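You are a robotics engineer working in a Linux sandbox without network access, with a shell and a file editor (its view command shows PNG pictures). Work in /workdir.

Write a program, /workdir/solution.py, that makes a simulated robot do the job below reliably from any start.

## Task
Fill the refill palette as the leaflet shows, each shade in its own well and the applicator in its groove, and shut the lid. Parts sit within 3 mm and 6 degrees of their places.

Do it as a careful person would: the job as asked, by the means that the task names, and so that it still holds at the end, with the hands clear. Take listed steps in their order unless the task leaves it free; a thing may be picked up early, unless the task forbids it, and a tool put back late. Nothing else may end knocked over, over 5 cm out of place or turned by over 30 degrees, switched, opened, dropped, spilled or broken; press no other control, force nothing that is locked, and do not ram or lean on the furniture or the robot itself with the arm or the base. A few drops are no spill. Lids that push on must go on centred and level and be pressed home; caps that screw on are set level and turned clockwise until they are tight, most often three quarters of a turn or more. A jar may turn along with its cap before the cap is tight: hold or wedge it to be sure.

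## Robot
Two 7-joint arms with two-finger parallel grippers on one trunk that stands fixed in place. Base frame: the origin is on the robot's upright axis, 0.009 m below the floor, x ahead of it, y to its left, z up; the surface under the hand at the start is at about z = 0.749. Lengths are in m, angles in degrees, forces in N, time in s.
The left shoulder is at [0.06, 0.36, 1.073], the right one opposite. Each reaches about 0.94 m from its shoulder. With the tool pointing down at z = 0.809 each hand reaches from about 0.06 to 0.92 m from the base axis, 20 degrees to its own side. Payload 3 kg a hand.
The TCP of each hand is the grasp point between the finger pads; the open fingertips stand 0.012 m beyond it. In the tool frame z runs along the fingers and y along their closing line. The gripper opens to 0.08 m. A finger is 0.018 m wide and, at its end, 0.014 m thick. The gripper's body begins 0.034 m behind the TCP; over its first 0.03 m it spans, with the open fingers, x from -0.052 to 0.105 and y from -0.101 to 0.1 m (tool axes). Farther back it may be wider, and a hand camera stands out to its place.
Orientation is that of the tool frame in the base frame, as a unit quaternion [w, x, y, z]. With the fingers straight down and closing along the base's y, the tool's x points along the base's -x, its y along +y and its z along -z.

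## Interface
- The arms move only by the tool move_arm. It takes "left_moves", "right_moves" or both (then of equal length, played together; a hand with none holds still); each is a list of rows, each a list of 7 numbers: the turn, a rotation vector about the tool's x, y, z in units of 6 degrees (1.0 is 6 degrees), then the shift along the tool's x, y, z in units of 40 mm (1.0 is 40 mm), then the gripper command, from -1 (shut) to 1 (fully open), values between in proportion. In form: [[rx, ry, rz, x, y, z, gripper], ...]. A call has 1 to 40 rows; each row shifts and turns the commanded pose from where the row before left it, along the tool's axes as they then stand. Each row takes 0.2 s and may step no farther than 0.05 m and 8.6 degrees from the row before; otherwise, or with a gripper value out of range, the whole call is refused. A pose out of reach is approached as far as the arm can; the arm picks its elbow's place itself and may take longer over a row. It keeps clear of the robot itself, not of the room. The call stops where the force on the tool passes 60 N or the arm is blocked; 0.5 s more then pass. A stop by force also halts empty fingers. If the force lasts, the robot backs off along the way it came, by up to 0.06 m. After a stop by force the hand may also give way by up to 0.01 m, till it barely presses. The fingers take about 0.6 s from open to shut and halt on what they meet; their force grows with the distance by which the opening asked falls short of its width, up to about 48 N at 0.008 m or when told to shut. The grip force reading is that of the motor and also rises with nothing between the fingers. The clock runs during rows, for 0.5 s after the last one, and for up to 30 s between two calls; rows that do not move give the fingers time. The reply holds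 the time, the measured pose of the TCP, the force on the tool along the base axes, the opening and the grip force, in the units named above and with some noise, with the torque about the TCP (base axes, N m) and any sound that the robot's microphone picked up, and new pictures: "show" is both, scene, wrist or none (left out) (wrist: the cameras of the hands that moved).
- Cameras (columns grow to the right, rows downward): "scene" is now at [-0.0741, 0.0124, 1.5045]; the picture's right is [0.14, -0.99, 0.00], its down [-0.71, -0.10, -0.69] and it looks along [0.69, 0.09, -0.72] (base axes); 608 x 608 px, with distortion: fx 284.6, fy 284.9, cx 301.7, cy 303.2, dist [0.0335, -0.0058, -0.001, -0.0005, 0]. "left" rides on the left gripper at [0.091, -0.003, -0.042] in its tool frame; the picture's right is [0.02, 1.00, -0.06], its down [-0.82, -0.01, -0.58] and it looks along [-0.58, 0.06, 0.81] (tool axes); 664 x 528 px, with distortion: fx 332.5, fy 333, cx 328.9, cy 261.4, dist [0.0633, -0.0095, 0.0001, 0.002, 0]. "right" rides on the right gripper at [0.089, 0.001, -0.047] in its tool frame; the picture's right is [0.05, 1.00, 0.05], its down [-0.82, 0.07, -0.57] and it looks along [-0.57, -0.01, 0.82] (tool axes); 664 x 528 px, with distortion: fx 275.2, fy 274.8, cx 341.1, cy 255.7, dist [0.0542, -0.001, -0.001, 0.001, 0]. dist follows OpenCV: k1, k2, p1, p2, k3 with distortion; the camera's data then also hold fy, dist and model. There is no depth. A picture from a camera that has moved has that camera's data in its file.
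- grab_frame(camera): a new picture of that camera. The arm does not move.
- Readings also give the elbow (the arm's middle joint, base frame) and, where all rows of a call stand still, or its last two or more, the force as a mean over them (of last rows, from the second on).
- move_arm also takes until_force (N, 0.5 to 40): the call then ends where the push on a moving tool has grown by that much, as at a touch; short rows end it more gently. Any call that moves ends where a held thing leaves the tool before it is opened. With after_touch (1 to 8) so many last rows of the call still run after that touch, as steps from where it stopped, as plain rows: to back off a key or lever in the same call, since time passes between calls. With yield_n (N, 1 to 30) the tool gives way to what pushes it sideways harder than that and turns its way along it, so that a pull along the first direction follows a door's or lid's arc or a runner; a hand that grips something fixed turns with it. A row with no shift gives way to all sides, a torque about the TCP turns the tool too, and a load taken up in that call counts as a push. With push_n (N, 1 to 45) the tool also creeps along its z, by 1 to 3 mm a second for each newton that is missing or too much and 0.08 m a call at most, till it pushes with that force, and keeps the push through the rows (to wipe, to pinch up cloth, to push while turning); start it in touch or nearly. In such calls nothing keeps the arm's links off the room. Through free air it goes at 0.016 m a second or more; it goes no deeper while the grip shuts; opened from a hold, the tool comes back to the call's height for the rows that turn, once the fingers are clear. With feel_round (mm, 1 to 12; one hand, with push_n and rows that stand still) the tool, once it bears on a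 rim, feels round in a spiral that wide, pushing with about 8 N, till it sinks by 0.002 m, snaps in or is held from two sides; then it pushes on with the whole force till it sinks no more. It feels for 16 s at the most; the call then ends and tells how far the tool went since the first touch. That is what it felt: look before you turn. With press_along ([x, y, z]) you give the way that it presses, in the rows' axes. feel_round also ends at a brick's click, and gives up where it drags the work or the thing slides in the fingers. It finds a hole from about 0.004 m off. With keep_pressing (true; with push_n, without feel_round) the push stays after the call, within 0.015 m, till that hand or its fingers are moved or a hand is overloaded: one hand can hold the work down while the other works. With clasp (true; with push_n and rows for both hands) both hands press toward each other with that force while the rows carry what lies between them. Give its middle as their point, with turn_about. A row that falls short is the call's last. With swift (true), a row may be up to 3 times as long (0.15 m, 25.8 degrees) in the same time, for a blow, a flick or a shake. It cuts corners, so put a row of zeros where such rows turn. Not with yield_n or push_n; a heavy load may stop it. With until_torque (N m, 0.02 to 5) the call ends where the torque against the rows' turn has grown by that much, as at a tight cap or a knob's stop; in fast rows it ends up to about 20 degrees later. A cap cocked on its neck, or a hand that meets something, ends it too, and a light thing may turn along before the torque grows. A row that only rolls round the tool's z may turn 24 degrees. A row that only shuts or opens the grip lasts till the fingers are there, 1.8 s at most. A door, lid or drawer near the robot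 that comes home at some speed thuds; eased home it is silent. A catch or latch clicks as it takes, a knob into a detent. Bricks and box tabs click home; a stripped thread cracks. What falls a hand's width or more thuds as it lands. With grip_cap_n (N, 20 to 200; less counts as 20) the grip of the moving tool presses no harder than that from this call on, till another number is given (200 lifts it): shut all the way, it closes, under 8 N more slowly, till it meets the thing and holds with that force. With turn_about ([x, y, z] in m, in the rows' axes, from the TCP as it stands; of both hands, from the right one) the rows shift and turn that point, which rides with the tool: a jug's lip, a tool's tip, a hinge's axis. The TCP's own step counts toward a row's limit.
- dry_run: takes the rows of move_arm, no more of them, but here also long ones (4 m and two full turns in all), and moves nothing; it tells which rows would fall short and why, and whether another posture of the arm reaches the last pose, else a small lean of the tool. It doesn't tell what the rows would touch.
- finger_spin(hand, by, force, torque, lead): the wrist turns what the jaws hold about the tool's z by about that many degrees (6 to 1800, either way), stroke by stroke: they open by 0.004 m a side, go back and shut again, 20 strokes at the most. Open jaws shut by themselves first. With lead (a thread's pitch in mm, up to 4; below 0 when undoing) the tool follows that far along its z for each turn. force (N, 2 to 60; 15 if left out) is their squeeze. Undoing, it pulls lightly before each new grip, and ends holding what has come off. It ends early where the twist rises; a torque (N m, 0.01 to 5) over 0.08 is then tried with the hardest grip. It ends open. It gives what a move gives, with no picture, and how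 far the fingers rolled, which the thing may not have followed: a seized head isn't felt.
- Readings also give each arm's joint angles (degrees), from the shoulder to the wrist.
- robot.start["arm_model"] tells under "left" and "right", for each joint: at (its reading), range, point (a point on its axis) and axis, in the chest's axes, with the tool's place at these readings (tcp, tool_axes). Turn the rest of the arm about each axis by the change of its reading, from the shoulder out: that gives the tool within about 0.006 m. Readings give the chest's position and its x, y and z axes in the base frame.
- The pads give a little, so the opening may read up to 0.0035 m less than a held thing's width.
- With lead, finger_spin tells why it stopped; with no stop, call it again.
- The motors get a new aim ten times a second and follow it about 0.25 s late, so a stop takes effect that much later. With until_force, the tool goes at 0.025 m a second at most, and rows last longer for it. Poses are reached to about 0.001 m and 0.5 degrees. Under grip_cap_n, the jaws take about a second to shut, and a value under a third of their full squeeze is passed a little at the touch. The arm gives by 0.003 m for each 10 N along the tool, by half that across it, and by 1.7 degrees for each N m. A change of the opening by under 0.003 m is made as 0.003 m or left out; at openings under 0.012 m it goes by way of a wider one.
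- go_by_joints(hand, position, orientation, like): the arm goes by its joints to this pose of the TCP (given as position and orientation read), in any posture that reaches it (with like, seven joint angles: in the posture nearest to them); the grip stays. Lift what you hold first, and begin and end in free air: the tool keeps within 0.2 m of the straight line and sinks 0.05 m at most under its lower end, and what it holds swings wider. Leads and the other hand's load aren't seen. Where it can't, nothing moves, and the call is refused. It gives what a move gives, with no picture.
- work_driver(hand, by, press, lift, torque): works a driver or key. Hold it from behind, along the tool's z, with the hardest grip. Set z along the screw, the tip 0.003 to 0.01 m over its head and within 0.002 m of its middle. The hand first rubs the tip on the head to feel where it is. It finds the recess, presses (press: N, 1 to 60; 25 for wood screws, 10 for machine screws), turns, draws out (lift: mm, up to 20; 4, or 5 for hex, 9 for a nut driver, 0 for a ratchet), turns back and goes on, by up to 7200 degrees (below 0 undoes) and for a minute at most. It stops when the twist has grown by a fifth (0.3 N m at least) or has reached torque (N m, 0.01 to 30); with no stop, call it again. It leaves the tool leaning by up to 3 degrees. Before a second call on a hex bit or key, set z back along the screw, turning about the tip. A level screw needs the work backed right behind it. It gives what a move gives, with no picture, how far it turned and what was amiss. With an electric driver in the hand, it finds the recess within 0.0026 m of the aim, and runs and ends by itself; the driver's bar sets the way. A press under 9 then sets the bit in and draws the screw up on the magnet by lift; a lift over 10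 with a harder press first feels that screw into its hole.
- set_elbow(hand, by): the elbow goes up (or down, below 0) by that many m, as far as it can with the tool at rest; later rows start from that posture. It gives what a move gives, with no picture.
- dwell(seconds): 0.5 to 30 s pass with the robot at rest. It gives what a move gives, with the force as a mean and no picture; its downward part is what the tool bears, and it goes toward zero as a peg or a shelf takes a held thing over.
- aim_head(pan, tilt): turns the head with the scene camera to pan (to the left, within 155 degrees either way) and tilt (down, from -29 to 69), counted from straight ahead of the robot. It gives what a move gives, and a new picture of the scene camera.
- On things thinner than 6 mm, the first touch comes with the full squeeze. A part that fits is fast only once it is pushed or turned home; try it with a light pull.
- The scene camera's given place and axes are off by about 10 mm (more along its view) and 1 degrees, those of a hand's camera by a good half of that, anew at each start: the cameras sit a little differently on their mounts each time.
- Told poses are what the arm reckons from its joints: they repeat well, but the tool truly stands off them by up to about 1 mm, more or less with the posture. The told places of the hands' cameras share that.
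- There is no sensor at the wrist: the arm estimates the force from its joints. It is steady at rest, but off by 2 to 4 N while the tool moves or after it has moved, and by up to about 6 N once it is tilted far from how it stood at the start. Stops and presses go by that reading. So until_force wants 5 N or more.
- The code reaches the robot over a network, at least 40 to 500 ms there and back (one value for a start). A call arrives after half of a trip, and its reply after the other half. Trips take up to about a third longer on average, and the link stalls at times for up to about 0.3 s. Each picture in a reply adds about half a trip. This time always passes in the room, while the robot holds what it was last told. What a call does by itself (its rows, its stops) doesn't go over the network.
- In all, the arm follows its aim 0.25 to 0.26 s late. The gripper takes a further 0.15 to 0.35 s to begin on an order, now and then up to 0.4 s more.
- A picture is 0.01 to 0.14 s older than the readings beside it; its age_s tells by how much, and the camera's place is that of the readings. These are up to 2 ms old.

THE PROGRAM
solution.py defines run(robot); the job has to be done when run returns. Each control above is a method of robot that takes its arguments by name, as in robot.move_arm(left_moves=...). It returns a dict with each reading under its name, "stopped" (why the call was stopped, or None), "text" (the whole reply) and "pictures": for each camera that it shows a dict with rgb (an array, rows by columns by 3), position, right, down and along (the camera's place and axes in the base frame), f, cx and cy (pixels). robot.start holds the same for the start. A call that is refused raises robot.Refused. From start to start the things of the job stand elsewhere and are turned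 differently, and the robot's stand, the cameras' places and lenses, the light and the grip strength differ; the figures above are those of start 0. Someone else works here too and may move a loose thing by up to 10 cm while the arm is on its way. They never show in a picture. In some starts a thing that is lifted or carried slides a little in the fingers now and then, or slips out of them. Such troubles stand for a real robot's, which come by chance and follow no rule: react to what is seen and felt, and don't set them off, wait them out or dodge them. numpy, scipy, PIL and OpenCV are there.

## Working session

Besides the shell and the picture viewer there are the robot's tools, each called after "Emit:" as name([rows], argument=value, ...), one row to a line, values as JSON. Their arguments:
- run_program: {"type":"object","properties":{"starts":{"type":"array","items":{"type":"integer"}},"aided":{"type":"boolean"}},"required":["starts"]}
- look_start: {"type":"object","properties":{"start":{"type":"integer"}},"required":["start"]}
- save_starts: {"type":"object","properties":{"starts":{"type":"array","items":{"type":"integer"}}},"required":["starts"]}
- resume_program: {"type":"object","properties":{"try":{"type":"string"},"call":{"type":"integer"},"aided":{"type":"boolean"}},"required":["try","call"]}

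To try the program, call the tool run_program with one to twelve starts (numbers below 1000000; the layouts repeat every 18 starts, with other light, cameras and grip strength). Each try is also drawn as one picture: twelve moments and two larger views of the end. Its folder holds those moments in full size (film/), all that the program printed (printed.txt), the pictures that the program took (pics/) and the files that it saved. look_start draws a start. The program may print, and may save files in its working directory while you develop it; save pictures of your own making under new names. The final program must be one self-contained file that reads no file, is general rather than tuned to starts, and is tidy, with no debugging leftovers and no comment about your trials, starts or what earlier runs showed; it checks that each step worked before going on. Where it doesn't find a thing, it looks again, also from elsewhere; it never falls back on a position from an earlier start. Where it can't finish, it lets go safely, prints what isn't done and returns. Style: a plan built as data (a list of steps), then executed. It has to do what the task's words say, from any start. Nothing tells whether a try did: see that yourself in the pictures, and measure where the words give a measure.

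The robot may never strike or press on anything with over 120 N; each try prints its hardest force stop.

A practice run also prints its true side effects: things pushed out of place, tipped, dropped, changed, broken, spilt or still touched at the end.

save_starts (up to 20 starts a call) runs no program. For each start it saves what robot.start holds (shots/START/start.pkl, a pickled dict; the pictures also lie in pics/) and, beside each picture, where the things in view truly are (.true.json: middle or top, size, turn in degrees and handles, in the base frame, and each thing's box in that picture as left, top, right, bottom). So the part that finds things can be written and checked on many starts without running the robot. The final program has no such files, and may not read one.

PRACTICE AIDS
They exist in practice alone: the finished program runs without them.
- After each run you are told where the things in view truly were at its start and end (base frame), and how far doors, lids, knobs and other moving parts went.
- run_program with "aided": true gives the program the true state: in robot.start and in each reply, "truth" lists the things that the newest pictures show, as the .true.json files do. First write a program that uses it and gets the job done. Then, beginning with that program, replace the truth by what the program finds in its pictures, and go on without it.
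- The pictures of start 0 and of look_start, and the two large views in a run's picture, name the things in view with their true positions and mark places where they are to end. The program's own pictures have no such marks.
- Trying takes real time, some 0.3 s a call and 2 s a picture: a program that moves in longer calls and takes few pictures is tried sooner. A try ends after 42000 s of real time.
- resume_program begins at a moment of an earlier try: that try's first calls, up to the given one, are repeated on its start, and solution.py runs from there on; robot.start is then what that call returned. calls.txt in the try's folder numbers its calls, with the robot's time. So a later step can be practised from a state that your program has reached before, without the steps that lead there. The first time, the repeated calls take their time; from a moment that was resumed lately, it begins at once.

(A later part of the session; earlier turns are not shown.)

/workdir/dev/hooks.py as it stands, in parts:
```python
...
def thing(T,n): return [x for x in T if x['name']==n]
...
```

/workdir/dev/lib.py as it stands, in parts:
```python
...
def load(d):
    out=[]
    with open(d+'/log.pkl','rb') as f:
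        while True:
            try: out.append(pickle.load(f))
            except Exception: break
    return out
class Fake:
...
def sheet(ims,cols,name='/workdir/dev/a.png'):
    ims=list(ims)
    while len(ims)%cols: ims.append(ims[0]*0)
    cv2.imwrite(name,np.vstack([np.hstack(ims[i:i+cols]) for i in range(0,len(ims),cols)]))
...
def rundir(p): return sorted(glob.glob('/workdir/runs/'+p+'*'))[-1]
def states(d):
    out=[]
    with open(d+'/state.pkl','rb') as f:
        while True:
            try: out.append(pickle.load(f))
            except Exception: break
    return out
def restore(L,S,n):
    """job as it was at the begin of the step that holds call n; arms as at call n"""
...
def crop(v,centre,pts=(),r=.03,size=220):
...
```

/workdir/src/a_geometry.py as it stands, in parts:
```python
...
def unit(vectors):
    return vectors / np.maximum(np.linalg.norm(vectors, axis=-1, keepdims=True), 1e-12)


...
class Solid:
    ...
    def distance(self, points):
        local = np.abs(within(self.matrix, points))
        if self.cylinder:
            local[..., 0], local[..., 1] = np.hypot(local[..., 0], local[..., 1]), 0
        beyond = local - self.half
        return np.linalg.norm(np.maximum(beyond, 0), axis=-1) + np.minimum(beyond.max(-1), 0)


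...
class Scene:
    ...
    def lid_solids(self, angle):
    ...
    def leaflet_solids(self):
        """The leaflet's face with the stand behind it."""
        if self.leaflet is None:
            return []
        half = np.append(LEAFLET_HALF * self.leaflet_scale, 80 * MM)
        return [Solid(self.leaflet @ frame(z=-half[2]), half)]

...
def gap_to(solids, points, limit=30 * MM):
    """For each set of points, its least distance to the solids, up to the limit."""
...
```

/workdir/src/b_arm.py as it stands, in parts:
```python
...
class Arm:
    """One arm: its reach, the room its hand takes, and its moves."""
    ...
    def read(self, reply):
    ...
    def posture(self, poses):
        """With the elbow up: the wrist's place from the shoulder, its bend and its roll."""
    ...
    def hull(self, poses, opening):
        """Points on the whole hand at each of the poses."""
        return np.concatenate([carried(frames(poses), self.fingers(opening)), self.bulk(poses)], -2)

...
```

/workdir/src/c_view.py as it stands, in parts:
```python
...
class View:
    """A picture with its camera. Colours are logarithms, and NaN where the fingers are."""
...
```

```bash
cd /workdir && cat src/b_arm.py
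```

```text
# ---------------------------------------------------------------- arms

TOOL_AXES = np.array([-1.0, 1.0, -1.0])
UPPER_ARM, FOREARM, FOREARM_KINK = 0.3266, 0.3928, 12.1
WRIST_HEIGHT, WRIST_OFFSET = 0.207, 0.088
LONGEST_SPAN = 0.706
ROLL_PLAY = 145
ELBOW_UP = [0, 0, 0, 120, 0, 60, 0]
ROW_TIME = 0.2
FAST, STEADY, SLOW, FEELING = 0.22, 0.12, 0.05, 0.01
LIGHT_TOUCH = 6
LIGHT_GRIP = 20
# The gripper's body and the wrist, in mm: two corners of each box and the spacing of its points.
HAND_BOXES = [((-23, -104, 33), (23, 104, 135), 10), ((-34, -50, 75), (34, 50, 115), 12),
              ((23, -18, 45), (55, 18, 88), 9), ((-80, -10, 70), (-34, 10, 106), 12),
              ((0, -84, 112), (84, 0, 160), 17), ((-54, -54, 112), (54, 54, 300), 27)]


class Arm:
    """One arm: its reach, the room its hand takes, and its moves."""

    def __init__(self, robot, name):
        self.robot, self.name = robot, name
        self.side = 1 if name == "left" else -1
        self.shoulder = np.add(robot.start["chest position"], [0.06, 0.36 * self.side, 0])
        self.rest = np.array([0.38, 0.54 * self.side, 1.08, 0, 0, 0])
        self.ready = np.array([0.64, 0.26 * self.side, 1.05, 0, 0, 0])
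        self.mount = np.zeros(6)
        self.white = None
        self.load = None
        self.load_frame = None
        self.picked_at = None
        self.heard_click = False
        self.read(robot.start)
        self.aperture = min(self.opening, FULL_OPENING)
        self.camera = np.linalg.inv(frames(self.pose)) @ camera_frame(robot.start["pictures"][name])
        x, y, _ = self.camera[:3, 3] / MM
        camera = [((x - 28, y - 18, 56), (x + 14, y + 18, 90), 9), ((x - 16, y - 18, 44), (x + 6, y + 18, 56), 9)]
        self.body = np.vstack([box_surface(*box) for box in HAND_BOXES + camera]) * MM

    def __str__(self):
        return self.name

    @property
    def parked(self):
        return np.linalg.norm(self.pose[:3] - self.rest[:3]) < 0.02

    @property
    def twisted(self):
        """Whether the upper arm has turned far from where the elbow points up."""
        return abs(self.reply[self.name + "_joint angles"][2]) > 50

    def bearing(self, point):
        return np.degrees(np.arctan2(point[1] - self.shoulder[1], point[0] - self.shoulder[0]))

    def read(self, reply):
        self.reply = reply
        self.heard_click |= "click" in reply.get("text", "")
        w, x, y, z = reply[self.name + "_orientation"]
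        matrix = frame(*reply[self.name + "_position"])
        matrix[:3, :3] = Rotation.from_quat([x, y, z, w]).as_matrix() * TOOL_AXES
        self.pose = self.poses_for(matrix)
        self.opening = reply[self.name + "_opening"]

    def posture(self, poses):
        """With the elbow up: the wrist's place from the shoulder, its bend and its roll."""
        matrices = frames(poses * [1, 1, 1, 1, 1, 0])
        up = matrices[..., :3, 2]
        wrist = flange = poses[..., :3] + WRIST_HEIGHT * up - self.shoulder
        for _ in range(4):
            span = np.linalg.norm(wrist, axis=-1, keepdims=True)
            out = wrist / span
            cosine = (span ** 2 + FOREARM ** 2 - UPPER_ARM ** 2) / (2 * span * FOREARM)
            dip = np.arccos(np.clip(cosine, -1, 1)) + np.radians(FOREARM_KINK)
            forearm = out * np.cos(dip) + unit(out * out[..., 2:] - [0, 0, 1]) * np.sin(dip)
            along = (forearm * up).sum(-1, keepdims=True)
            in_plane = unit(np.cross(np.cross([0, 0, 1], out), up))
            lack = np.maximum(0.5 - (forearm * in_plane).sum(-1, keepdims=True), 0)
            ahead = unit(forearm - along * up + lack * in_plane)
            wrist = flange - WRIST_OFFSET * ahead
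        bend = np.degrees(np.arctan2((forearm * ahead).sum(-1), -along[..., 0]))
        heading = np.arctan2((ahead * matrices[..., :3, 1]).sum(-1), (ahead * matrices[..., :3, 0]).sum(-1))
        return wrist, bend, poses[..., 5] - np.degrees(heading) + 45 * self.side

    def poses_for(self, matrices):
        """The poses of hand frames, each yaw wound into the wrist's range."""
        poses = poses_of(matrices)
        roll = self.posture(poses)[2]
        poses[..., 5] += wrapped(roll) - roll
        return poses

    def strain(self, poses):
        """How awkward the poses are; infinite where they are out of reach."""
        wrist, bend, roll = self.posture(poses)
        span = np.linalg.norm(wrist, axis=-1)
        cost = (np.maximum(span - 0.67, 0) / 0.025) ** 2 + (roll / 130) ** 4 + np.maximum(15 - bend, 0) / 12
        apart = np.linalg.norm(poses[..., :2] - self.rest[:2] * [1, -1], axis=-1) > 0.24
        return np.where(apart & (span < LONGEST_SPAN) & (bend > -15) & (np.abs(roll) < ROLL_PLAY), cost, np.inf)

    @staticmethod
    def finger_pieces(opening):
        """Points on the tips and the shanks of both fingers."""
        width, inner = FINGER_HALF_WIDTH, opening / 2
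        tip = box_surface((-width, inner, -FINGERTIP), (width, inner + FINGER_THICKNESS, 10 * MM), 4 * MM)
        shank = box_surface((-width - 2 * MM, inner, 10 * MM), (width + 2 * MM, inner + 19 * MM, 36 * MM), 9 * MM)
        shank[:, 1] += (shank[:, 2] - 10 * MM) * 0.35
        return [tip, shank, tip * [1, -1, 1], shank * [1, -1, 1]]

    def fingers(self, opening):
        return np.vstack(self.finger_pieces(opening))

    def bulk(self, poses):
        """Points on the gripper's body, its camera and the wrist, at each of the poses."""
        wrist = self.posture(poses)[0] + self.shoulder
        ball = unit(box_surface((-1, -1, -1), (1, 1, 1), 0.5)) * 75 * MM
        return np.concatenate([carried(frames(poses), self.body), wrist[..., None, :] + ball], -2)

    def hull(self, poses, opening):
        """Points on the whole hand at each of the poses."""
        return np.concatenate([carried(frames(poses), self.fingers(opening)), self.bulk(poses)], -2)

    def row(self, turn=(0, 0, 0), shift=(0, 0, 0)):
        """A row of move_arm from a turn and a shift in the hand's frame."""
        grip = np.clip(2 * self.aperture / FULL_OPENING - 1, -1, 1)
        return np.concatenate([TOOL_AXES * turn / 6, TOOL_AXES * shift / 0.04, [grip]]).tolist()

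    def send(self, rows, **options):
        """Play rows; tells whether they ended at a touch that was asked for."""
        self.read(self.robot.move_arm(**{self.name + "_moves": rows}, **options))
        reason = self.reply["stopped"]
        if reason and "as much as was asked" not in reason:
            raise Setback(reason.split(";")[0])
        return bool(reason)

    def move(self, waypoints, speed=FAST, feel=None):
        """Go through the waypoints; with feel, only up to a touch of that force, which is told."""
        poses = stepped([self.pose, *waypoints], speed * ROW_TIME, 8)
        matrices = frames(np.vstack([self.pose, poses]))
        rows = [self.row(Rotation.from_matrix(step[:3, :3]).as_rotvec(degrees=True), step[:3, 3])
                for step in np.linalg.inv(matrices[:-1]) @ matrices[1:]]
        options = {"until_force": feel} if feel else {}
        for first in range(0, len(rows), 40):
            if self.send(rows[first:first + 40], **options):
                return True
        if np.linalg.norm(self.pose[:3] - poses[-1, :3]) > 10 * MM:
            raise Setback(f"the {self.name} hand fell short of its goal")
        return False

    def move_by_joints(self, pose):
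        """Go to a pose high over the table, and arrive with the elbow up."""
        x, y, z, w = Rotation.from_matrix(frames(pose)[:3, :3] * TOOL_AXES).as_quat().tolist()
        try:
            self.read(self.robot.go_by_joints(hand=self.name, position=pose[:3].tolist(), orientation=[w, x, y, z],
                                              like=ELBOW_UP))
        except self.robot.Refused:
            self.move([pose])

    def settle(self, pose):
        """Go to a nearby pose and take out what the arm lags behind it."""
        for _ in range(3):
            if np.abs(self.pose - pose)[:3].max() > 0.6 * MM or np.abs(self.pose - pose)[3:].max() > 0.8:
                self.move([pose], SLOW)

    def back_off(self, by):
        count = int(by / (SLOW * ROW_TIME)) + 1
        self.send([self.row(shift=(0, 0, by / count))] * count)

    def grip(self, aperture):
        self.aperture = aperture
        self.send([self.row()], grip_cap_n=LIGHT_GRIP)

    def holds(self, width):
        return -4 * MM < self.opening - width < 2 * MM

    def look(self):
        return View(self.robot.grab_frame(camera=self.name)["pictures"][self.name], self)


# ---------------------------------------------------------------- ways and grips

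TALLEST_PART = 19 * MM
HOVER = 36 * MM
PINCH_HEIGHT = 2.3 * MM
RELEASE_PLAY = 3.5 * MM
TAB_PLAY = 18 * MM
PITCHES = 0, -10, 10, -20, 20, -28, 28
FAR_PITCHES = *PITCHES, -37, 37, -45, 45


def ways_between(start, goal):
    """Lists of waypoints from one pose to another: at several heights, straight or with a corner."""
    ends = np.array([start, goal])
    offsets = np.arange(-3, 4) * 0.06
    for lift in 0, 0.025, 0.06, 0.11, 0.17, 0.24:
        first, last = raised(ends, np.maximum(ends[:, 2].min() + lift - ends[:, 2], 0))
        yield [start, first, last, goal]
        for dx, dy, share in product(offsets, offsets, (0.5, 0, 1)):
            corner = first + (last - first) * share
            corner[:3] = (first[:3] + last[:3]) / 2 + [dx, dy, 0]
            yield [start, first, corner, last, goal]


def route(scene, arm, goal):
    """Waypoints of a short free way to the goal; a load is kept low."""
    solids = scene.obstacles(but=arm.load) + [scene.base_solid()]
    opening = max(arm.opening, arm.aperture)
    load = np.zeros((0, 3))
    if arm.load:
        half = scene.half(arm.load)
        load = carried(arm.load_frame, box_surface(-half, half, 8 * MM))

    def gaps(poses):
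        return gap_to(solids, np.concatenate([arm.hull(poses, opening), carried(frames(poses), load)], -2))

    def free(way, wanted):
        for shift, turn in (0.08, 60), (0.012, 7):
            poses = stepped(way, shift, turn)
            apart = np.linalg.norm(poses[:, None, :3] - ends[:, :3], axis=-1)
            needed = np.minimum(end_gaps + np.maximum(apart - 0.03, 0) / 4, wanted).min(1)
            if np.isinf(arm.strain(poses[apart.min(1) > 0.03])).any() or (gaps(poses) < needed).any():
                return False
        return True

    def out_from_under(end):
        for distance, direction in product(np.arange(6) * 0.03, range(0, 360, 30)):
            beside = end + np.append(frame(yaw=direction)[:3, 0] * distance, [0, 0, 0])
            above = stepped([raised(beside, 0.02), raised(beside, 0.16)], 0.02, 1)
            if gaps(above).min() > 8 * MM and free([end, beside], 4 * MM):
                return beside
        return end

    def length(way):
        legs = np.diff(way, axis=0)[:, :3] * [1, 1, 4 if arm.load else 0.5]
        return np.linalg.norm(legs, axis=1).sum() + 0.01 * len(way)

    ends = np.array([arm.pose, goal])
    end_gaps = gaps(ends) - 1.5 * MM
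    detours = [[arm.pose, *way, goal] for way in ways_between(*map(out_from_under, ends))]
    ways = sorted([*ways_between(*ends), *detours], key=length)
    for wanted, way in product((4 * MM, 2 * MM) if arm.load else (12 * MM, 4 * MM), ways):
        if free(way, wanted):
            return way[1:]
    raise Setback(f"no free way for the {arm.name} hand")


def travel(scene, arm, goal):
    """Go to a pose by a free way, halting at its corners so as not to cut them."""
    for waypoint in route(scene, arm, goal):
        change = np.abs(waypoint - arm.pose)
        if change[:3].max() > 2.5 * MM or change[3:].max() > 1.5:
            low = min(waypoint[2], arm.pose[2]) < scene.table + 0.16
            arm.move([waypoint], STEADY if low else FAST)


def first_free(scene, arm, poses, costs, opening, gap):
    """The cheapest of the poses that the hand can take; None without one."""
    costs = costs + arm.strain(poses)
    solids = scene.obstacles()
    for index in np.argsort(costs)[:np.isfinite(costs).sum()]:
        hull = arm.hull(poses[index], opening)
        if hull[:, 2].min() > scene.table + TALLEST_PART + gap and gap_to(solids, hull, 2 * gap) > gap:
            return poses[index]
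    return None


def viewpoint(scene, arm, points, eye, yaw, earlier, gap):
    """A pose that shows the points, near a wished place of the camera and yaw, and apart from earlier views."""
    steps = np.arange(-4, 5) * 0.035
    offsets = np.array(list(product(steps, steps, (0, 0.035, 0.07, 0.12, 0.18))))
    outward = unit(eye[:2] - arm.shoulder[:2])
    attitudes = frames([(0, 0, 0, lean * outward[1], -lean * outward[0], yaw + turn)
                        for lean in (0, 15, 30) for turn in range(0, 360, 30)])
    eyes = np.repeat(eye + offsets, len(attitudes), 0)
    hands = np.tile(attitudes, (len(offsets), 1, 1))
    hands[:, :3, 3] = eyes - hands[:, :3, :3] @ arm.camera[:3, 3]
    right, down, depth = np.moveaxis(carried(np.linalg.inv(hands @ arm.camera), points), -1, 0)
    shown = (np.abs(right) < 0.85 * depth) & (down > -0.68 * depth) & (down < 0.3 * depth)
    poses = arm.poses_for(hands)
    costs = np.linalg.norm(eyes - eye, axis=1) / 0.035 + np.abs(wrapped(poses[:, 5] - yaw)) / 50
    costs += tilt_of(poses) / 20 + 14 * (1 - shown.mean(1))
    for view in earlier:
        costs += 6 * (np.linalg.norm(eyes[:, :2] - view.camera[:2, 3], axis=1) < 0.06)
    pose = first_free(scene, arm, poses, costs, FULL_OPENING, gap)
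    if pose is None:
        raise Setback(f"no place for the {arm.name} hand to look from")
    return pose


def grips_on(scene, part, pitches):
    """The ways to hold a part: hand frames in its upright frame, as taken and as held, with widths and costs."""
    half = scene.half(part)
    turns = (90, 270) if part.standing else (0, 90, 180, 270) if part.shape is OBLONG else part.shape.turns
    shifts = [0]
    if part.shape is STICK:
        to_seat = within(frames(part.pose), scene.seat_frame(part)[:3, 3])[0] * scene.over_base(part.pose[:3])
        shifts += [side * BETWEEN_ROWS * scene.scale + np.clip(to_seat, -9 * MM, 9 * MM) for side in (-1, 1)]
    rolls = (0, -12, 12) if part.shape is STICK or tilt_of(part.pose) > 1 else (0,)
    deepest = 2 * half[2] - (3 if part.shape is STICK else 4) * MM
    depths = deepest, deepest - 2.6 * MM, max(deepest - 5 * MM, 3.3 * MM)
    taken, held, widths, costs = [], [], [], []
    for turn, shift, pitch, roll, depth in product(turns, shifts, pitches, rolls, depths):
        pinch = frame(shift, 0, PINCH_HEIGHT, yaw=turn)
        height = half[2] - depth - PINCH_HEIGHT + abs(pitch) / 14 * MM
        hand = frame(lean_y=pitch) @ frame(z=height + FINGERTIP)
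        taken.append(pinch @ frame(z=abs(roll) / 8 * MM, lean_x=roll) @ hand)
        held.append(pinch @ hand)
        widths.append(2 * half[0 if turn % 180 == 90 else 1])
        costs.append((pitch / 12) ** 2 + abs(roll) / 3 + ((deepest - depth) / (1.5 * MM)) ** 2 + (shift / 0.02) ** 2)
    return np.array(taken), np.array(held), np.array(widths), np.array(costs)


def working_cost(scene, arm, part, poses, openings, least_gap):
    """The cost of coming down to each pose at a part; infinite where there is no room."""
    keys, inverse = np.unique(np.round(np.column_stack([poses, openings]), 5) + 0.0, axis=0, return_inverse=True)
    poses, openings = keys[:, :6], keys[:, 6]
    costs = arm.strain(poses)
    solids = scene.obstacles(but=part)
    for opening in np.unique(openings):
        chosen = np.isfinite(costs) & (openings == opening)
        hull = arm.hull(poses[chosen], opening)
        gap = np.minimum(gap_to(solids, hull), gap_to(solids, hull + [0, 0, HOVER]))
        ground = np.minimum(hull[..., 2].min(-1) - scene.table, gap_to([scene.base_solid()], hull))
        crowding = (np.maximum(7 * MM - gap, 0) / (3.5 * MM)) ** 2
        costs[chosen] += np.where((gap > least_gap) & (ground > 0.2 * MM), crowding, np.inf)
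    return costs[inverse.ravel()]


def release_poses(scene, arm, matrices, floor):
    """The hand poses of these frames, raised where the fingertips would reach under the floor."""
    poses = arm.poses_for(matrices)
    lowest = carried(matrices, arm.fingers(2 * ROUND.half[1] * scene.scale)[::3])[..., 2].min(-1)
    return raised(poses, np.maximum(floor + 0.8 * MM - lowest, 0))


@dataclass
class Transfer:
    """How one hand takes a part to a target; held is the part's frame in the hand's."""
    cost: float
    arm: Arm
    held: np.ndarray
    pick: np.ndarray
    place: np.ndarray
    width: float
    opening: float


def pick_options(scene, arm, part, taken, widths):
    """For each grip: the hand's pose, the opening to come down with, and the cost."""
    picks = arm.poses_for(frames(part.pose) @ taken)
    plays, least_gaps, extra_costs = np.array([13, 7, 4.5]) * MM, (0.5 * MM, 0.5 * MM, -MM), (0, 2, 9)
    costs = np.array([working_cost(scene, arm, part, picks, widths + play, gap) + extra
                      for play, gap, extra in zip(plays, least_gaps, extra_costs)])
    cost = costs.min(0) + (tilt_of(picks) / 25) ** 2
    for yaw in part.failed_grips:
        cost += 12 * (np.abs(wrapped(picks[:, 5] - yaw, 180)) < 35)
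    return picks, widths + plays[costs.argmin(0)], cost


def best_transfer(scene, arms, part, targets, floor, pitches=PITCHES):
    """The easiest way to bring a part to any of the target frames; None without one."""
    taken, held, widths, grip_costs = grips_on(scene, part, pitches)
    hands = np.array(targets) @ held[:, None]
    level = np.abs(hands[..., 2, 1]) < 0.02
    options = []
    for arm in arms:
        picks, openings, pick_costs = pick_options(scene, arm, part, taken, widths)
        grip, target = np.nonzero(np.isfinite(pick_costs)[:, None] & level & (hands[..., 2, 2] > 0.52))
        if not len(grip):
            continue
        places = release_poses(scene, arm, hands[grip, target], floor)
        costs = working_cost(scene, arm, part, places, widths[grip] + RELEASE_PLAY, -1.5 * MM)
        costs += (grip_costs + pick_costs + np.abs(picks[:, 5] - arm.pose[5]) / 150)[grip]
        costs += np.abs(places[:, 5] - picks[grip, 5]) / 120 + (tilt_of(places) / 30) ** 4
        best = costs.argmin()
        if np.isfinite(costs[best]):
            chosen = grip[best]
            options.append(Transfer(costs[best], arm, np.linalg.inv(held[chosen]), picks[chosen], places[best],
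                                    widths[chosen], openings[chosen]))
    return min(options, key=lambda option: option.cost, default=None)


def transfer_to_seat(scene, arms, part):
    """A way to bring a part to its seat; None without one, or while another part lies there."""
    seat, half = scene.seat_frame(part), scene.half(part)
    taken = gap_to(scene.part_solids(but=part), carried(seat, box_surface(-half, half, 4 * MM))) < MM
    if taken or part.lie is not FACE_UP:
        return None
    targets = [seat @ frame(yaw=turn) for turn in part.shape.turns]
    return (best_transfer(scene, arms, part, targets, scene.palette[2])
            or best_transfer(scene, arms, part, targets, scene.palette[2] + WELL_DEPTH * scene.scale))


def aside_frames(scene, part, tip):
    """Ways to let a part go at the origin, tipped by an angle about its length."""
    _, width, height = scene.half(part)
    tipped = frame(z=width * np.sin(np.radians(tip)) + height * np.cos(np.radians(tip)), lean_x=tip)
    turns = part.shape.turns if part.lie is FACE_DOWN else (0,)
    return np.array([frame(yaw=yaw) @ tipped @ frame(yaw=turn) for yaw in range(0, 360, 30) for turn in turns])


def spare_spots(scene, arms, part):
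    """Places with room for a part: first where parts have lain, then beside the palette; nearer ones first."""
    rim = box_surface((-1, -1, 0), (1, 1, 1), 1)
    rim = rim[(rim[:, 2] == 0) & rim.any(1)] * (BASE_HALF * scene.scale + 55 * MM)
    beside = carried(frames(scene.palette), rim) * [1, 1, 0] + [0, 0, scene.table]
    solids = scene.lid_solids(None) + scene.leaflet_solids() + scene.part_solids(but=part) + [scene.base_solid()]
    column = np.outer(np.arange(12) * 0.01, [0, 0, 1])
    room = min(scene.half(part)[0] + 25 * MM, 50 * MM)

    def roomy(spots):
        spots = [spot for spot in spots if gap_to(solids, spot + column, 2 * room) > room]
        return sorted(spots, key=lambda spot: max(np.linalg.norm(spot - arm.shoulder) for arm in arms))

    return roomy(scene.free_spots)[:4] + roomy(beside)


def transfer_aside(scene, arms, part):
    """A way to lay a part on a spare spot, if it can so that one that isn't face up topples on by a quarter."""
    tips = (0,) if part.lie is FACE_UP else (55,) if part.standing else (77, 0)
    for tip, spot in product(tips, spare_spots(scene, arms, part)):
        targets = frame(*spot) @ aside_frames(scene, part, tip)
        transfer = best_transfer(scene, arms, part, targets, spot[2], FAR_PITCHES)
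        if transfer:
            return transfer
    return None


def note_laid_aside(part, transfer):
    """Note where and how a part comes to lie when it is let go at the end of a transfer."""
    part.pose = poses_of(frames(transfer.place) @ transfer.held)
    if tilt_of(part.pose) > 45:
        part.pose[5] = np.degrees(np.arctan2(part.pose[4], part.pose[3]))
        part.lie = FACE_UP if part.standing else ON_SIDE
    part.pose[3:5] = 0


@dataclass
class Swing:
    """How a hand holds the lid by the ends of its tab and turns with it to an angle."""
    cost: float
    arm: Arm
    angle: float
    entry: np.ndarray
    arc: np.ndarray
    leave: np.ndarray


def tab_grip(scene, arm, pitch, yaw):
    """The hand's frame in the lid's, with the fingers beside the tab and just clear of the lid."""
    grip = frame(z=TAB_HEIGHT * scene.scale) @ frame(lean_x=pitch, yaw=yaw) @ frame(z=2 * MM)
    points = carried(grip, arm.fingers(0))
    level = (points[:, 2] > -2 * MM) & (points[:, 2] < LID_HEIGHT * scene.scale + 3 * MM)
    return frame(y=-LID_LENGTH * scene.scale - 2 * MM - points[level, 1].max()) @ grip


def best_swing(scene, arms, goal):
    """The easiest way to swing the lid toward an angle, as far as one grip goes; None without one."""
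    angles = np.linspace(scene.lid, goal, int(abs(goal - scene.lid) / 4) + 2)
    hinges = np.array([scene.lid_frame(angle) for angle in angles])
    solids = scene.leaflet_solids() + scene.part_solids() + [scene.base_solid()]
    opening = 2 * TAB_HALF_WIDTH * scene.scale + TAB_PLAY
    options = []
    for arm, pitch, yaw in product(arms, range(0, 181, 10), (90, -90)):
        grip = tab_grip(scene, arm, pitch, yaw)
        held, clear = poses = arm.poses_for(np.array([hinges @ grip, hinges @ grip @ frame(z=40 * MM)]))
        costs = (arm.strain(poses) + (tilt_of(poses) / 45) ** 4).max(0)
        costs[(tilt_of(held) > 64) | (np.abs(held[:, 5] - held[0, 5]) > 90)] = np.inf
        count = np.isfinite(np.maximum.accumulate(costs)).sum()
        if count < 2:
            continue
        hull = arm.hull(poses[:, :count], opening)
        gaps = np.minimum(gap_to(solids, hull), hull[..., 2].min(-1) - scene.table - 6 * MM).min(0)
        gaps = np.minimum(gaps, gap_to(scene.lid_solids(scene.lid), arm.bulk(held[0])))
        costs = costs[:count] + np.where(gaps > 6 * MM, np.maximum(18 * MM - gaps, 0) / (4 * MM), np.inf)
        for last, cost in enumerate(np.maximum.accumulate(costs)):
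            left = abs(goal - angles[last])
            if np.isfinite(cost) and (left == 0 or last >= 4):
                cost += left / 3 + 3 * (left > 0)
                options.append(Swing(cost, arm, angles[last], clear[0], held[:last + 1], clear[last]))
    return min(options, key=lambda option: option.cost, default=None)
```

```bash
cd /workdir && N=30 python dev/sum.py 025
```

```text
== 025_start102 670 calls 12 parts, bad [] click
   323 FAILED set aside eyeshadow 4
   346 FAILED seat eyeshadow 4
   349 moved refill palette [-9.  3. -3.] in find parts
   349 part 8 went [-12.   3.   0.] tilt 0 in find parts
   369 FAILED seat eyeshadow 4
   371 moved refill palette [0. 7. 0.] in seat eyeshadow 4
   371 FAILED seat eyeshadow 4
   388 FAILED seat eyeshadow 4
   408 FAILED seat eyeshadow 4
   426 FAILED seat eyeshadow 4
   445 FAILED seat eyeshadow 4
   447 moved refill palette [-8.  3. -3.] in let go
   447 part 8 went [-10.   3.   0.] tilt 0 in let go
   448 moved refill palette [-22.   9.  -6.] in find parts
   448 part 1 went [-15.   3.   0.] tilt 0 in find parts
   448 part 2 went [-20.   4.   0.] tilt 0 in find parts
   448 part 3 went [-23.   5.   0.] tilt 0 in find parts
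   448 part 5 went [-14.   7.   0.] tilt 0 in find parts
   448 part 6 went [-18.   8.   0.] tilt 0 in find parts
   448 part 7 went [-22.   9.   0.] tilt 0 in find parts
   448 part 8 went [-28.  10.   0.] tilt 0 in find parts
   472 moved refill palette [-11.  16.  -6.] in seat eyeshadow 4
   472 part 2 went [-10.  11.   0.] tilt 0 in seat eyeshadow 4
   472 part 3 went [-15.  13.   0.] tilt 0 in seat eyeshadow 4
   472 part 5 went [-5. 14.  0.] tilt 0 in seat eyeshadow 4
   472 part 6 went [-9. 15.  0.] tilt 0 in seat eyeshadow 4
   472 part 7 went [-13.  17.   0.] tilt 0 in seat eyeshadow 4
   472 part 8 went [-17.  18.   0.] tilt 0 in seat eyeshadow 4
   472 touch seat eyeshadow 4 [0.1 0.4 5. ]
   484 moved refill palette [ 17. -25.   0.] in seat eyeshadow 4
   ... 39
== 025_start106 432 calls 12 parts, bad [('blush1', [-265.0, 190.0, 0.0], 0), ('appli0', [227.0, -105.0, -2.0], 6)] NO CLICK
   344 FAILED seat oblong refill 2
   385 FAILED seat oblong refill 2
   392 FAILED seat oblong refill 2
   399 FAILED seat oblong refill 2
   406 FAILED seat oblong refill 2
   413 FAILED seat oblong refill 2
   420 FAILED seat oblong refill 2
   427 FAILED seat oblong refill 2
== 025_start108 617 calls 12 parts, bad [] click
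   298 moved refill palette [ 2. -4.  1.] in swing lid 90
   329 FAILED seat eyeshadow 4
   509 inseat False 0.97 [ 2.1 0.2 3.6 -2. -11.9 -0.5] true [ 3. 0. 3.2 -0.2 10. ]
   509 FAILED seat oblong refill 3
== 025_start109 492 calls 12 parts, bad [] click
   279 touch seat eyeshadow 8 [1.1 1.2 5.1]
```

```bash
cd /workdir && cat dev/calls.py; python dev/calls.py 025_start102 318 325 j | cut -c1-220; python dev/calls.py 025_start102 342 350 j | cut -c1-220; grep -n "STEP" runs/025_start102/trace.txt | sed -n 10,40p | tr '\n' ';'
```

```text
exec(open('/workdir/dev/lib.py').read())
d=sorted(glob.glob('runs/'+sys.argv[1]+'*'))[-1]; L=load(d); A={n:Arm(Fake(L[0][2]),n) for n in('left','right')}
a,b=int(sys.argv[2]),int(sys.argv[3])
for n,(name,k,r,tag) in enumerate(L):
    if 'left_position' in r:
        for x in A.values(): x.read(r)
    if a<=n<=b:
        h='left' if 'left_moves' in k or k.get('camera')=='left' or k.get('hand')=='left' else 'right'
        if name=='grab_frame': print(n,'look',k['camera']); continue
        o={q:v for q,v in k.items() if not q.endswith('moves')}
        near=sorted([x for x in r.get('truth',[]) if 'refill'==x['name'][-6:] or x['name']=='applicator'],key=lambda x:np.linalg.norm(x['centre']-A[h].pose[:3]))[:1]
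        print(n,h[0],len(k.get(h+'_moves',[])),*o.values(),np.array2string(A[h].pose*[1e3,1e3,1e3,1,1,1],precision=1),'op%.1f'%(A[h].opening*1e3),'F',np.round(r[h+'_contact_force']).astype(int),(r['stopped'] or '')[:40],*[(np.round(np.array(x['centre'])*1e3).astype(int).tolist(),x['tilt']) for x in near], np.round(r[h+'_joint angles']).astype(int) if len(sys.argv)>4 else '')
318 r 1 20 [ 891.4 -129.5  858.6    7.3  -29.5   30.3] op39.4 F [1 1 0]  ([878, -113, 739], 0) [ 12  63   6  61 -11  26  -9]
319 r 5 [ 873.5 -111.8  811.7   -0.4  -28.    -0.2] op39.4 F [ 1 -1 -1]  ([878, -113, 739], 0) [22 67 -8 60 -6 27 26]
320 r 2 [ 876.5 -113.   791.3    0.4  -28.2    0.1] op39.4 F [1 0 0]  ([878, -113, 739], 0) [21 71 -7 57 -6 26 25]
321 r 1 [ 876.4 -113.   792.2    0.2  -28.5    0. ] op39.4 F [ 1  2 -2]  ([878, -113, 739], 0) [22 70 -7 57 -6 26 26]
322 r 1 [ 875.3 -112.7  791.3   -0.1  -28.2   -0.2] op39.4 F [ 0  2 -1]  ([878, -113, 739], 0) [22 71 -8 57 -6 26 26]
323 r 1 [ 876.5 -111.3  793.     0.4  -28.8   -0.1] op39.4 F [2 0 0] stopped in row 1 (right hand): the arm w ([878, -113, 739], 0) [22 70 -7 57 -6 26 26]
324 r 4 [ 876.6 -111.3  793.1    0.4  -28.8   -0.1] op39.4 F [2 0 0]  ([878, -113, 739], 0) [22 70 -7 57 -6 26 26]
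325 r 4 [ 859.  -111.6  822.4    0.3  -28.7    0. ] op39.4 F [ 2  1 -1]  ([878, -113, 739], 0) [23 62 -8 68 -7 23 27]
342 r 1 [ 876.  -113.1  790.9   -0.   -28.2   -0.1] op39.4 F [ 1  2 -1]  ([878, -113, 739], 0) [22 71 -7 57 -7 26 26]
343 r 1 [ 875.1 -111.8  791.4    0.5  -28.5    0.1] op39.4 F [ 1  2 -1]  ([878, -113, 739], 0) [21 70 -7 57 -6 26 26]
344 r 1 [ 875.7 -112.4  791.1    0.   -28.5    0.1] op39.4 F [ 1  2 -2]  ([878, -113, 739], 0) [22 71 -7 57 -7 26 26]
345 look right
346 r 11 6 [ 878.9 -111.3  792.6    0.3  -29.     0. ] op39.4 F [ 0  1 -3] stopped in row 3 (right hand): the arm w ([878, -113, 739], 0) [22 71 -7 56 -6 26 26]
347 r 4 [ 878.  -111.4  791.3    0.2  -28.7    0. ] op39.4 F [ 2  0 -2]  ([878, -113, 739], 0) [22 71 -7 56 -6 26 26]
348 r 4 [ 861.  -112.2  822.6    0.2  -28.8    0. ] op39.4 F [ 0  1 -2]  ([878, -113, 739], 0) [23 62 -8 68 -7 23 27]
349 r 3 [ 827.1 -109.   883.6    5.5  -14.2   -2.9] op79.5 F [1 0 1]  ([878, -113, 739], 0) [17 53  1 70  0 42 21]
350 r 3 [ 794.4 -105.8  944.2    4.9  -13.7   -3.5] op79.5 F [2 0 1]  ([769, -166, 744], 0) [18 41  1 81 -1 43 23]
49:  187 STEP seat eyeshadow 1 cpu 71;56:  217 STEP seat eyeshadow 5 cpu 78;63:  248 STEP seat eyeshadow 8 cpu 82;70:  276 STEP swing lid 90 cpu 87;77:  306 STEP set aside eyeshadow 4 cpu 89;80:  323 STEP let go cpu 93;81:  325 STEP seat eyeshadow 4 cpu 95;85:  346 STEP let go cpu 98;86:  348 STEP find parts cpu 98;87:  353 STEP seat eyeshadow 4 cpu 102;90:  369 STEP let go cpu 105;91:  370 STEP seat eyeshadow 4 cpu 107;93:  371 STEP let go cpu 108;94:  372 STEP seat eyeshadow 4 cpu 110;97:  388 STEP let go cpu 112;98:  390 STEP seat eyeshadow 4 cpu 114;101:  408 STEP let go cpu 120;102:  410 STEP seat eyeshadow 4 cpu 122;105:  426 STEP let go cpu 126;106:  427 STEP seat eyeshadow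 4 cpu 128;110:  445 STEP let go cpu 131;111:  447 STEP find parts cpu 131;112:  452 STEP seat eyeshadow 4 cpu 134;123:  503 STEP seat oblong refill 1 cpu 149;130:  533 STEP seat oblong refill 3 cpu 153;137:  561 STEP seat oblong refill 2 cpu 156;144:  592 STEP seat applicator cpu 163;151:  619 STEP check filling cpu 170;166:  623 STEP swing lid 10 cpu 171;173:  658 STEP press lid cpu 173;176:  666 STEP park cpu 174;
```

```bash
cd /workdir && sed -n 115,257p src/a_geometry.py
```

```text
def stepped(waypoints, shift, turn):
    """Poses along the waypoints, the first left out, at most so far apart."""
    result = []
    for start, end in zip(waypoints, waypoints[1:]):
        change = np.asarray(end) - start
        need = max(np.linalg.norm(change[:3]) / shift, (tilt_of(change) + abs(change[5])) / turn)
        count = max(1, int(np.ceil(need)))
        result += [start + change * (i + 1) / count for i in range(count)]
    return np.array(result)


def box_surface(low, high, spacing):
    """Points on the faces of a box."""
    axes = [np.linspace(a, b, int(np.ceil((b - a) / spacing)) + 1) for a, b in zip(low, high)]
    grid = np.stack(np.meshgrid(*axes), -1).reshape(-1, 3)
    return grid[(np.isclose(grid, low) | np.isclose(grid, high)).any(1)]


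@dataclass
class Solid:
    """A box, or a cylinder about its z."""
    matrix: np.ndarray
    half: np.ndarray
    cylinder: bool = False

    def distance(self, points):
        local = np.abs(within(self.matrix, points))
        if self.cylinder:
            local[..., 0], local[..., 1] = np.hypot(local[..., 0], local[..., 1]), 0
        beyond = local - self.half
        return np.linalg.norm(np.maximum(beyond, 0), axis=-1) + np.minimum(beyond.max(-1), 0)


# ---------------------------------------------------------------- what is on the table

# How a pan can lie: its own frame within an upright one. Standing, its face looks along +y.
FACE_UP, FACE_DOWN, ON_SIDE = frame(), frame(lean_x=180), frame(lean_x=-90)
ON_END = ON_SIDE @ frame(yaw=90)


@dataclass(eq=False)
class Part:
    """A refill or the applicator, with the pose of its upright frame; that is None while it is not known."""
    name: str
    shape: Shape
    seat: tuple
    pose: np.ndarray = None
    colour: np.ndarray = None
    seated: bool = False
    tumbled: bool = False
    lie: np.ndarray = field(default_factory=lambda: FACE_UP)
    last_place: np.ndarray = None
    failed_grips: list = field(default_factory=list)

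    def __str__(self):
        return self.name

    @property
    def standing(self):
        return self.lie is ON_SIDE or self.lie is ON_END

    def lose(self, near):
        self.pose, self.seated, self.last_place = None, False, np.array(near[:3])


@dataclass
class Scene:
    """The palette (pose of its top, scale, lid angle), the leaflet and the parts."""
    palette: np.ndarray
    scale: float
    height_felt: bool = False
    lid: float = None
    leaflet: np.ndarray = None
    leaflet_scale: float = 1.0
    parts: list = field(default_factory=list)
    free_spots: list = field(default_factory=list)

    @property
    def table(self):
        return self.palette[2] - 2 * BASE_HALF[2] * self.scale

    def half(self, part):
        return np.abs(part.lie[:3, :3] @ part.shape.half) * self.scale

    def seat_frame(self, part):
        u, v, yaw = part.seat
        height = part.shape.half[2] - WELL_DEPTH
        return frames(self.palette) @ frame(*np.array([u, v, height]) * self.scale, yaw=yaw)

    def lid_frame(self, angle):
        """On the hinge, with the lid along -y and its outer face toward +z."""
        return frames(self.palette) @ frame(y=HINGE * self.scale, lean_x=-angle)

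    def base_solid(self):
        half = BASE_HALF * self.scale
        return Solid(frames(self.palette) @ frame(z=-half[2]), half)

    def lid_solids(self, angle):
        if angle is None:
            return [solid for any_angle in range(0, 150, 10) for solid in self.lid_solids(any_angle)]
        solids = []
        for width, length in (BASE_HALF[0], LID_LENGTH), (TAB_HALF_WIDTH, LID_LENGTH + TAB_LENGTH):
            half = np.array([width, length / 2, LID_HEIGHT / 2]) * self.scale
            solids.append(Solid(self.lid_frame(angle) @ frame(0, -half[1], half[2]), half))
        return solids

    def leaflet_solids(self):
        """The leaflet's face with the stand behind it."""
        if self.leaflet is None:
            return []
        half = np.append(LEAFLET_HALF * self.leaflet_scale, 80 * MM)
        return [Solid(self.leaflet @ frame(z=-half[2]), half)]

    def part_solid(self, part):
        matrix = self.seat_frame(part) if part.seated else frames(part.pose)
        return Solid(matrix, self.half(part), part.shape is ROUND and not part.standing)

    def over_base(self, points, margin=0.0):
        local = within(frames(self.palette), points)[..., :2]
        return (np.abs(local) < BASE_HALF[:2] * self.scale + margin).all(-1)

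    def part_solids(self, but=None):
        return [self.part_solid(part) for part in self.parts
                if part is not but and part.pose is not None]

    def obstacles(self, but=None):
        tall = self.lid_solids(self.lid) + self.leaflet_solids()
        return [Solid(solid.matrix, solid.half + 2 * MM) for solid in tall] + self.part_solids(but)


def gap_to(solids, points, limit=30 * MM):
    """For each set of points, its least distance to the solids, up to the limit."""
    gaps = np.full(points.shape[:-1], limit)
    for solid in solids:
        extent = np.abs(solid.matrix[:3, :3]) @ solid.half + limit
        near = np.abs(points[..., 2] - solid.matrix[2, 3]) < extent[2]
        near[near] = (np.abs(points[near] - solid.matrix[:3, 3]) < extent).all(-1)
        gaps[near] = np.minimum(gaps[near], solid.distance(points[near]))
    return gaps.min(-1)
```

```bash
cd /workdir && cat > dev/t20.py <<'E'
exec(open('/workdir/dev/lib.py').read())
d=rundir('025_start102'); L=load(d); S=states(d)
for n in 319,320,323,346,348,349,369,388,408,426,445,447,448,470,471,472:
    job=restore(L,S,n); sc=job.scene; a=job.arms[1]
    T=L[n][2].get('truth')
    P=thing(T,'refill palette'); lid=thing(T,'refill palette lid')
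    if P: sc.palette[:2]=P[0]['centre'][:2]; sc.palette[5]=P[0]['yaw']
    if lid: sc.lid=lid[0]['now']
    w=a.posture(a.pose)[0]+a.shoulder; e=np.array(a.reply['right_elbow'])
    ts=np.linspace(0,1,41); pts=w+(e-w)*ts[:,None]
    g=np.min([s.distance(pts) for s in sc.lid_solids(sc.lid)],0)
    gl=np.min([s.distance(pts) for s in sc.leaflet_solids()],0)
    print(n,sc.lid,'wrist',w,'elbow',e,'lidgap %.0f at %.0f mm; at wrist %.0f'%(g.min()*1e3,ts[g.argmin()]*np.linalg.norm(e-w)*1e3,g[0]*1e3),'leaflet %.0f'%(gl.min()*1e3), 'hull %.0f'%(1e3*gap_to(sc.lid_solids(sc.lid),a.hull(a.pose,a.opening))))
print(L[0][2]['arm_model']['right'])
E
python dev/t20.py; ls runs/025_start102/film
```

```text
319 89.5 wrist [ 0.7091 -0.155   0.9591] elbow [ 0.363  -0.2479  1.121 ] lidgap 77 at 0 mm; at wrist 77 leaflet 318 hull 7
320 90.3 wrist [ 0.7109 -0.157   0.937 ] elbow [ 0.366  -0.2509  1.1009] lidgap 56 at 0 mm; at wrist 56 leaflet 305 hull 2
323 90.0 wrist [ 0.7097 -0.156   0.9371] elbow [ 0.366  -0.249   1.1021] lidgap 56 at 0 mm; at wrist 56 leaflet 306 hull 3
346 90.4 wrist [ 0.7117 -0.1558  0.9364] elbow [ 0.366  -0.25    1.0979] lidgap 55 at 0 mm; at wrist 55 leaflet 304 hull 0
348 92.0 wrist [ 0.6948 -0.1575  0.9672] elbow [ 0.357  -0.2471  1.1478] lidgap 88 at 0 mm; at wrist 88 leaflet 334 hull -6
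349 91.0 wrist [ 0.6953 -0.1535  1.0604] elbow [ 0.3469 -0.27    1.1989] lidgap 177 at 0 mm; at wrist 177 leaflet 380 hull 19
369 91.0 wrist [ 0.7076 -0.2072  0.943 ] elbow [ 0.3678 -0.266   1.129 ] lidgap 89 at 0 mm; at wrist 89 leaflet 320 hull 15
388 92.8 wrist [ 0.7095 -0.1565  0.9409] elbow [ 0.3641 -0.245   1.1059] lidgap 62 at 0 mm; at wrist 62 leaflet 308 hull -6
408 95.1 wrist [ 0.7109 -0.1554  0.9377] elbow [ 0.3618 -0.2379  1.099 ] lidgap 59 at 0 mm; at wrist 59 leaflet 305 hull -2
426 95.9 wrist [ 0.7058 -0.2072  0.9381] elbow [ 0.3661 -0.262   1.1291] lidgap 93 at 0 mm; at wrist 93 leaflet 319 hull 22
445 111.2 wrist [ 0.7089 -0.1569  0.9192] elbow [ 0.3652 -0.2439  1.0871] lidgap 62 at 0 mm; at wrist 62 leaflet 298 hull -2
447 110.9 wrist [ 0.6953 -0.1581  0.9654] elbow [ 0.3548 -0.2402  1.1451] lidgap 100 at 0 mm; at wrist 100 leaflet 333 hull -6
448 109.8 wrist [ 0.697  -0.1521  1.0597] elbow [ 0.3448 -0.26    1.197 ] lidgap 185 at 0 mm; at wrist 185 leaflet 378 hull 28
470 109.8 wrist [ 0.7094 -0.1562  0.9321] elbow [ 0.3603 -0.2329  1.0958] lidgap 61 at 0 mm; at wrist 61 leaflet 304 hull 1
471 109.8 wrist [ 0.7094 -0.1562  0.9321] elbow [ 0.3603 -0.2329  1.0958] lidgap 61 at 0 mm; at wrist 61 leaflet 304 hull 1
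472 130.6 wrist [ 0.7099 -0.1557  0.9009] elbow [ 0.362  -0.236   1.0669] lidgap 52 at 0 mm; at wrist 52 leaflet 288 hull -4
{'at': [-35.44, 6.09, -2.72, 126.8, 0.39, 47.14, -38.41], 'range': [[-164.0, 164.0], [-99.0, 99.0], [-164.0, 164.0], [6.0, 174.0], [-164.0, 164.0], [-33.0, 179.0], [-209.0, 119.0]], 'point': [[0.06, -0.36, 0.0], [0.06, -0.36, 0.0], [0.0873, -0.3794, 0.3142], [0.1518, -0.4301, 0.3055], [0.4166, -0.6394, 0.1046], [0.4166, -0.6394, 0.1046], [0.4856, -0.694, -0.0024]], 'axis': [[0.0, 0.0, 1.0], [0.5798, 0.8148, 0.0], [0.0864, -0.0615, 0.9944], [0.6176, 0.7865, -0.005], [0.5742, -0.4553, -0.6804], [0.6212, 0.7836, 0.0], [-0.0003, 0.0002, -1.0]], 'slides': [False, False, False, False, False, False, False], 'tcp': [0.4855, -0.694, -0.1024], 'tool_axes': [[-1.0, -0.0002, 0.0003], [-0.0002, 1.0, 0.0002], [-0.0003, 0.0002, -1.0]]}
00_0s.png
01_41s.png
02_77s.png
03_121s.png
04_201s.png
05_289s.png
06_450s.png
07_619s.png
08_809s.png
09_947s.png
10_1109s.png
11_1173s.png
```

```bash
cd /workdir && cat > dev/t21.py <<'E'
exec(open('/workdir/dev/lib.py').read())
ims=[]
for r in '025_start108','025_start102','025_start106','025_start109':
    with open(rundir(r)+'/log.pkl','rb') as f: st=pickle.load(f)[2]
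    v=View(st['pictures']['scene']); v.rgb=st['pictures']['scene']['rgb']
    for n in 'left','right':
        a=Arm(Fake(st),n); M=st['arm_model'][n]
        w=a.posture(a.pose)[0]+a.shoulder
        ax=unit(np.cross([0,0,1],w-a.shoulder))
        ims.append(crop(v,w,[w+np.linspace(0,.13,40)[:,None]*ax,w-np.linspace(0,.13,40)[:,None]*ax],r=.22,size=260))
sheet(ims,4)
E
python dev/t21.py
```

```text
(no output)
```

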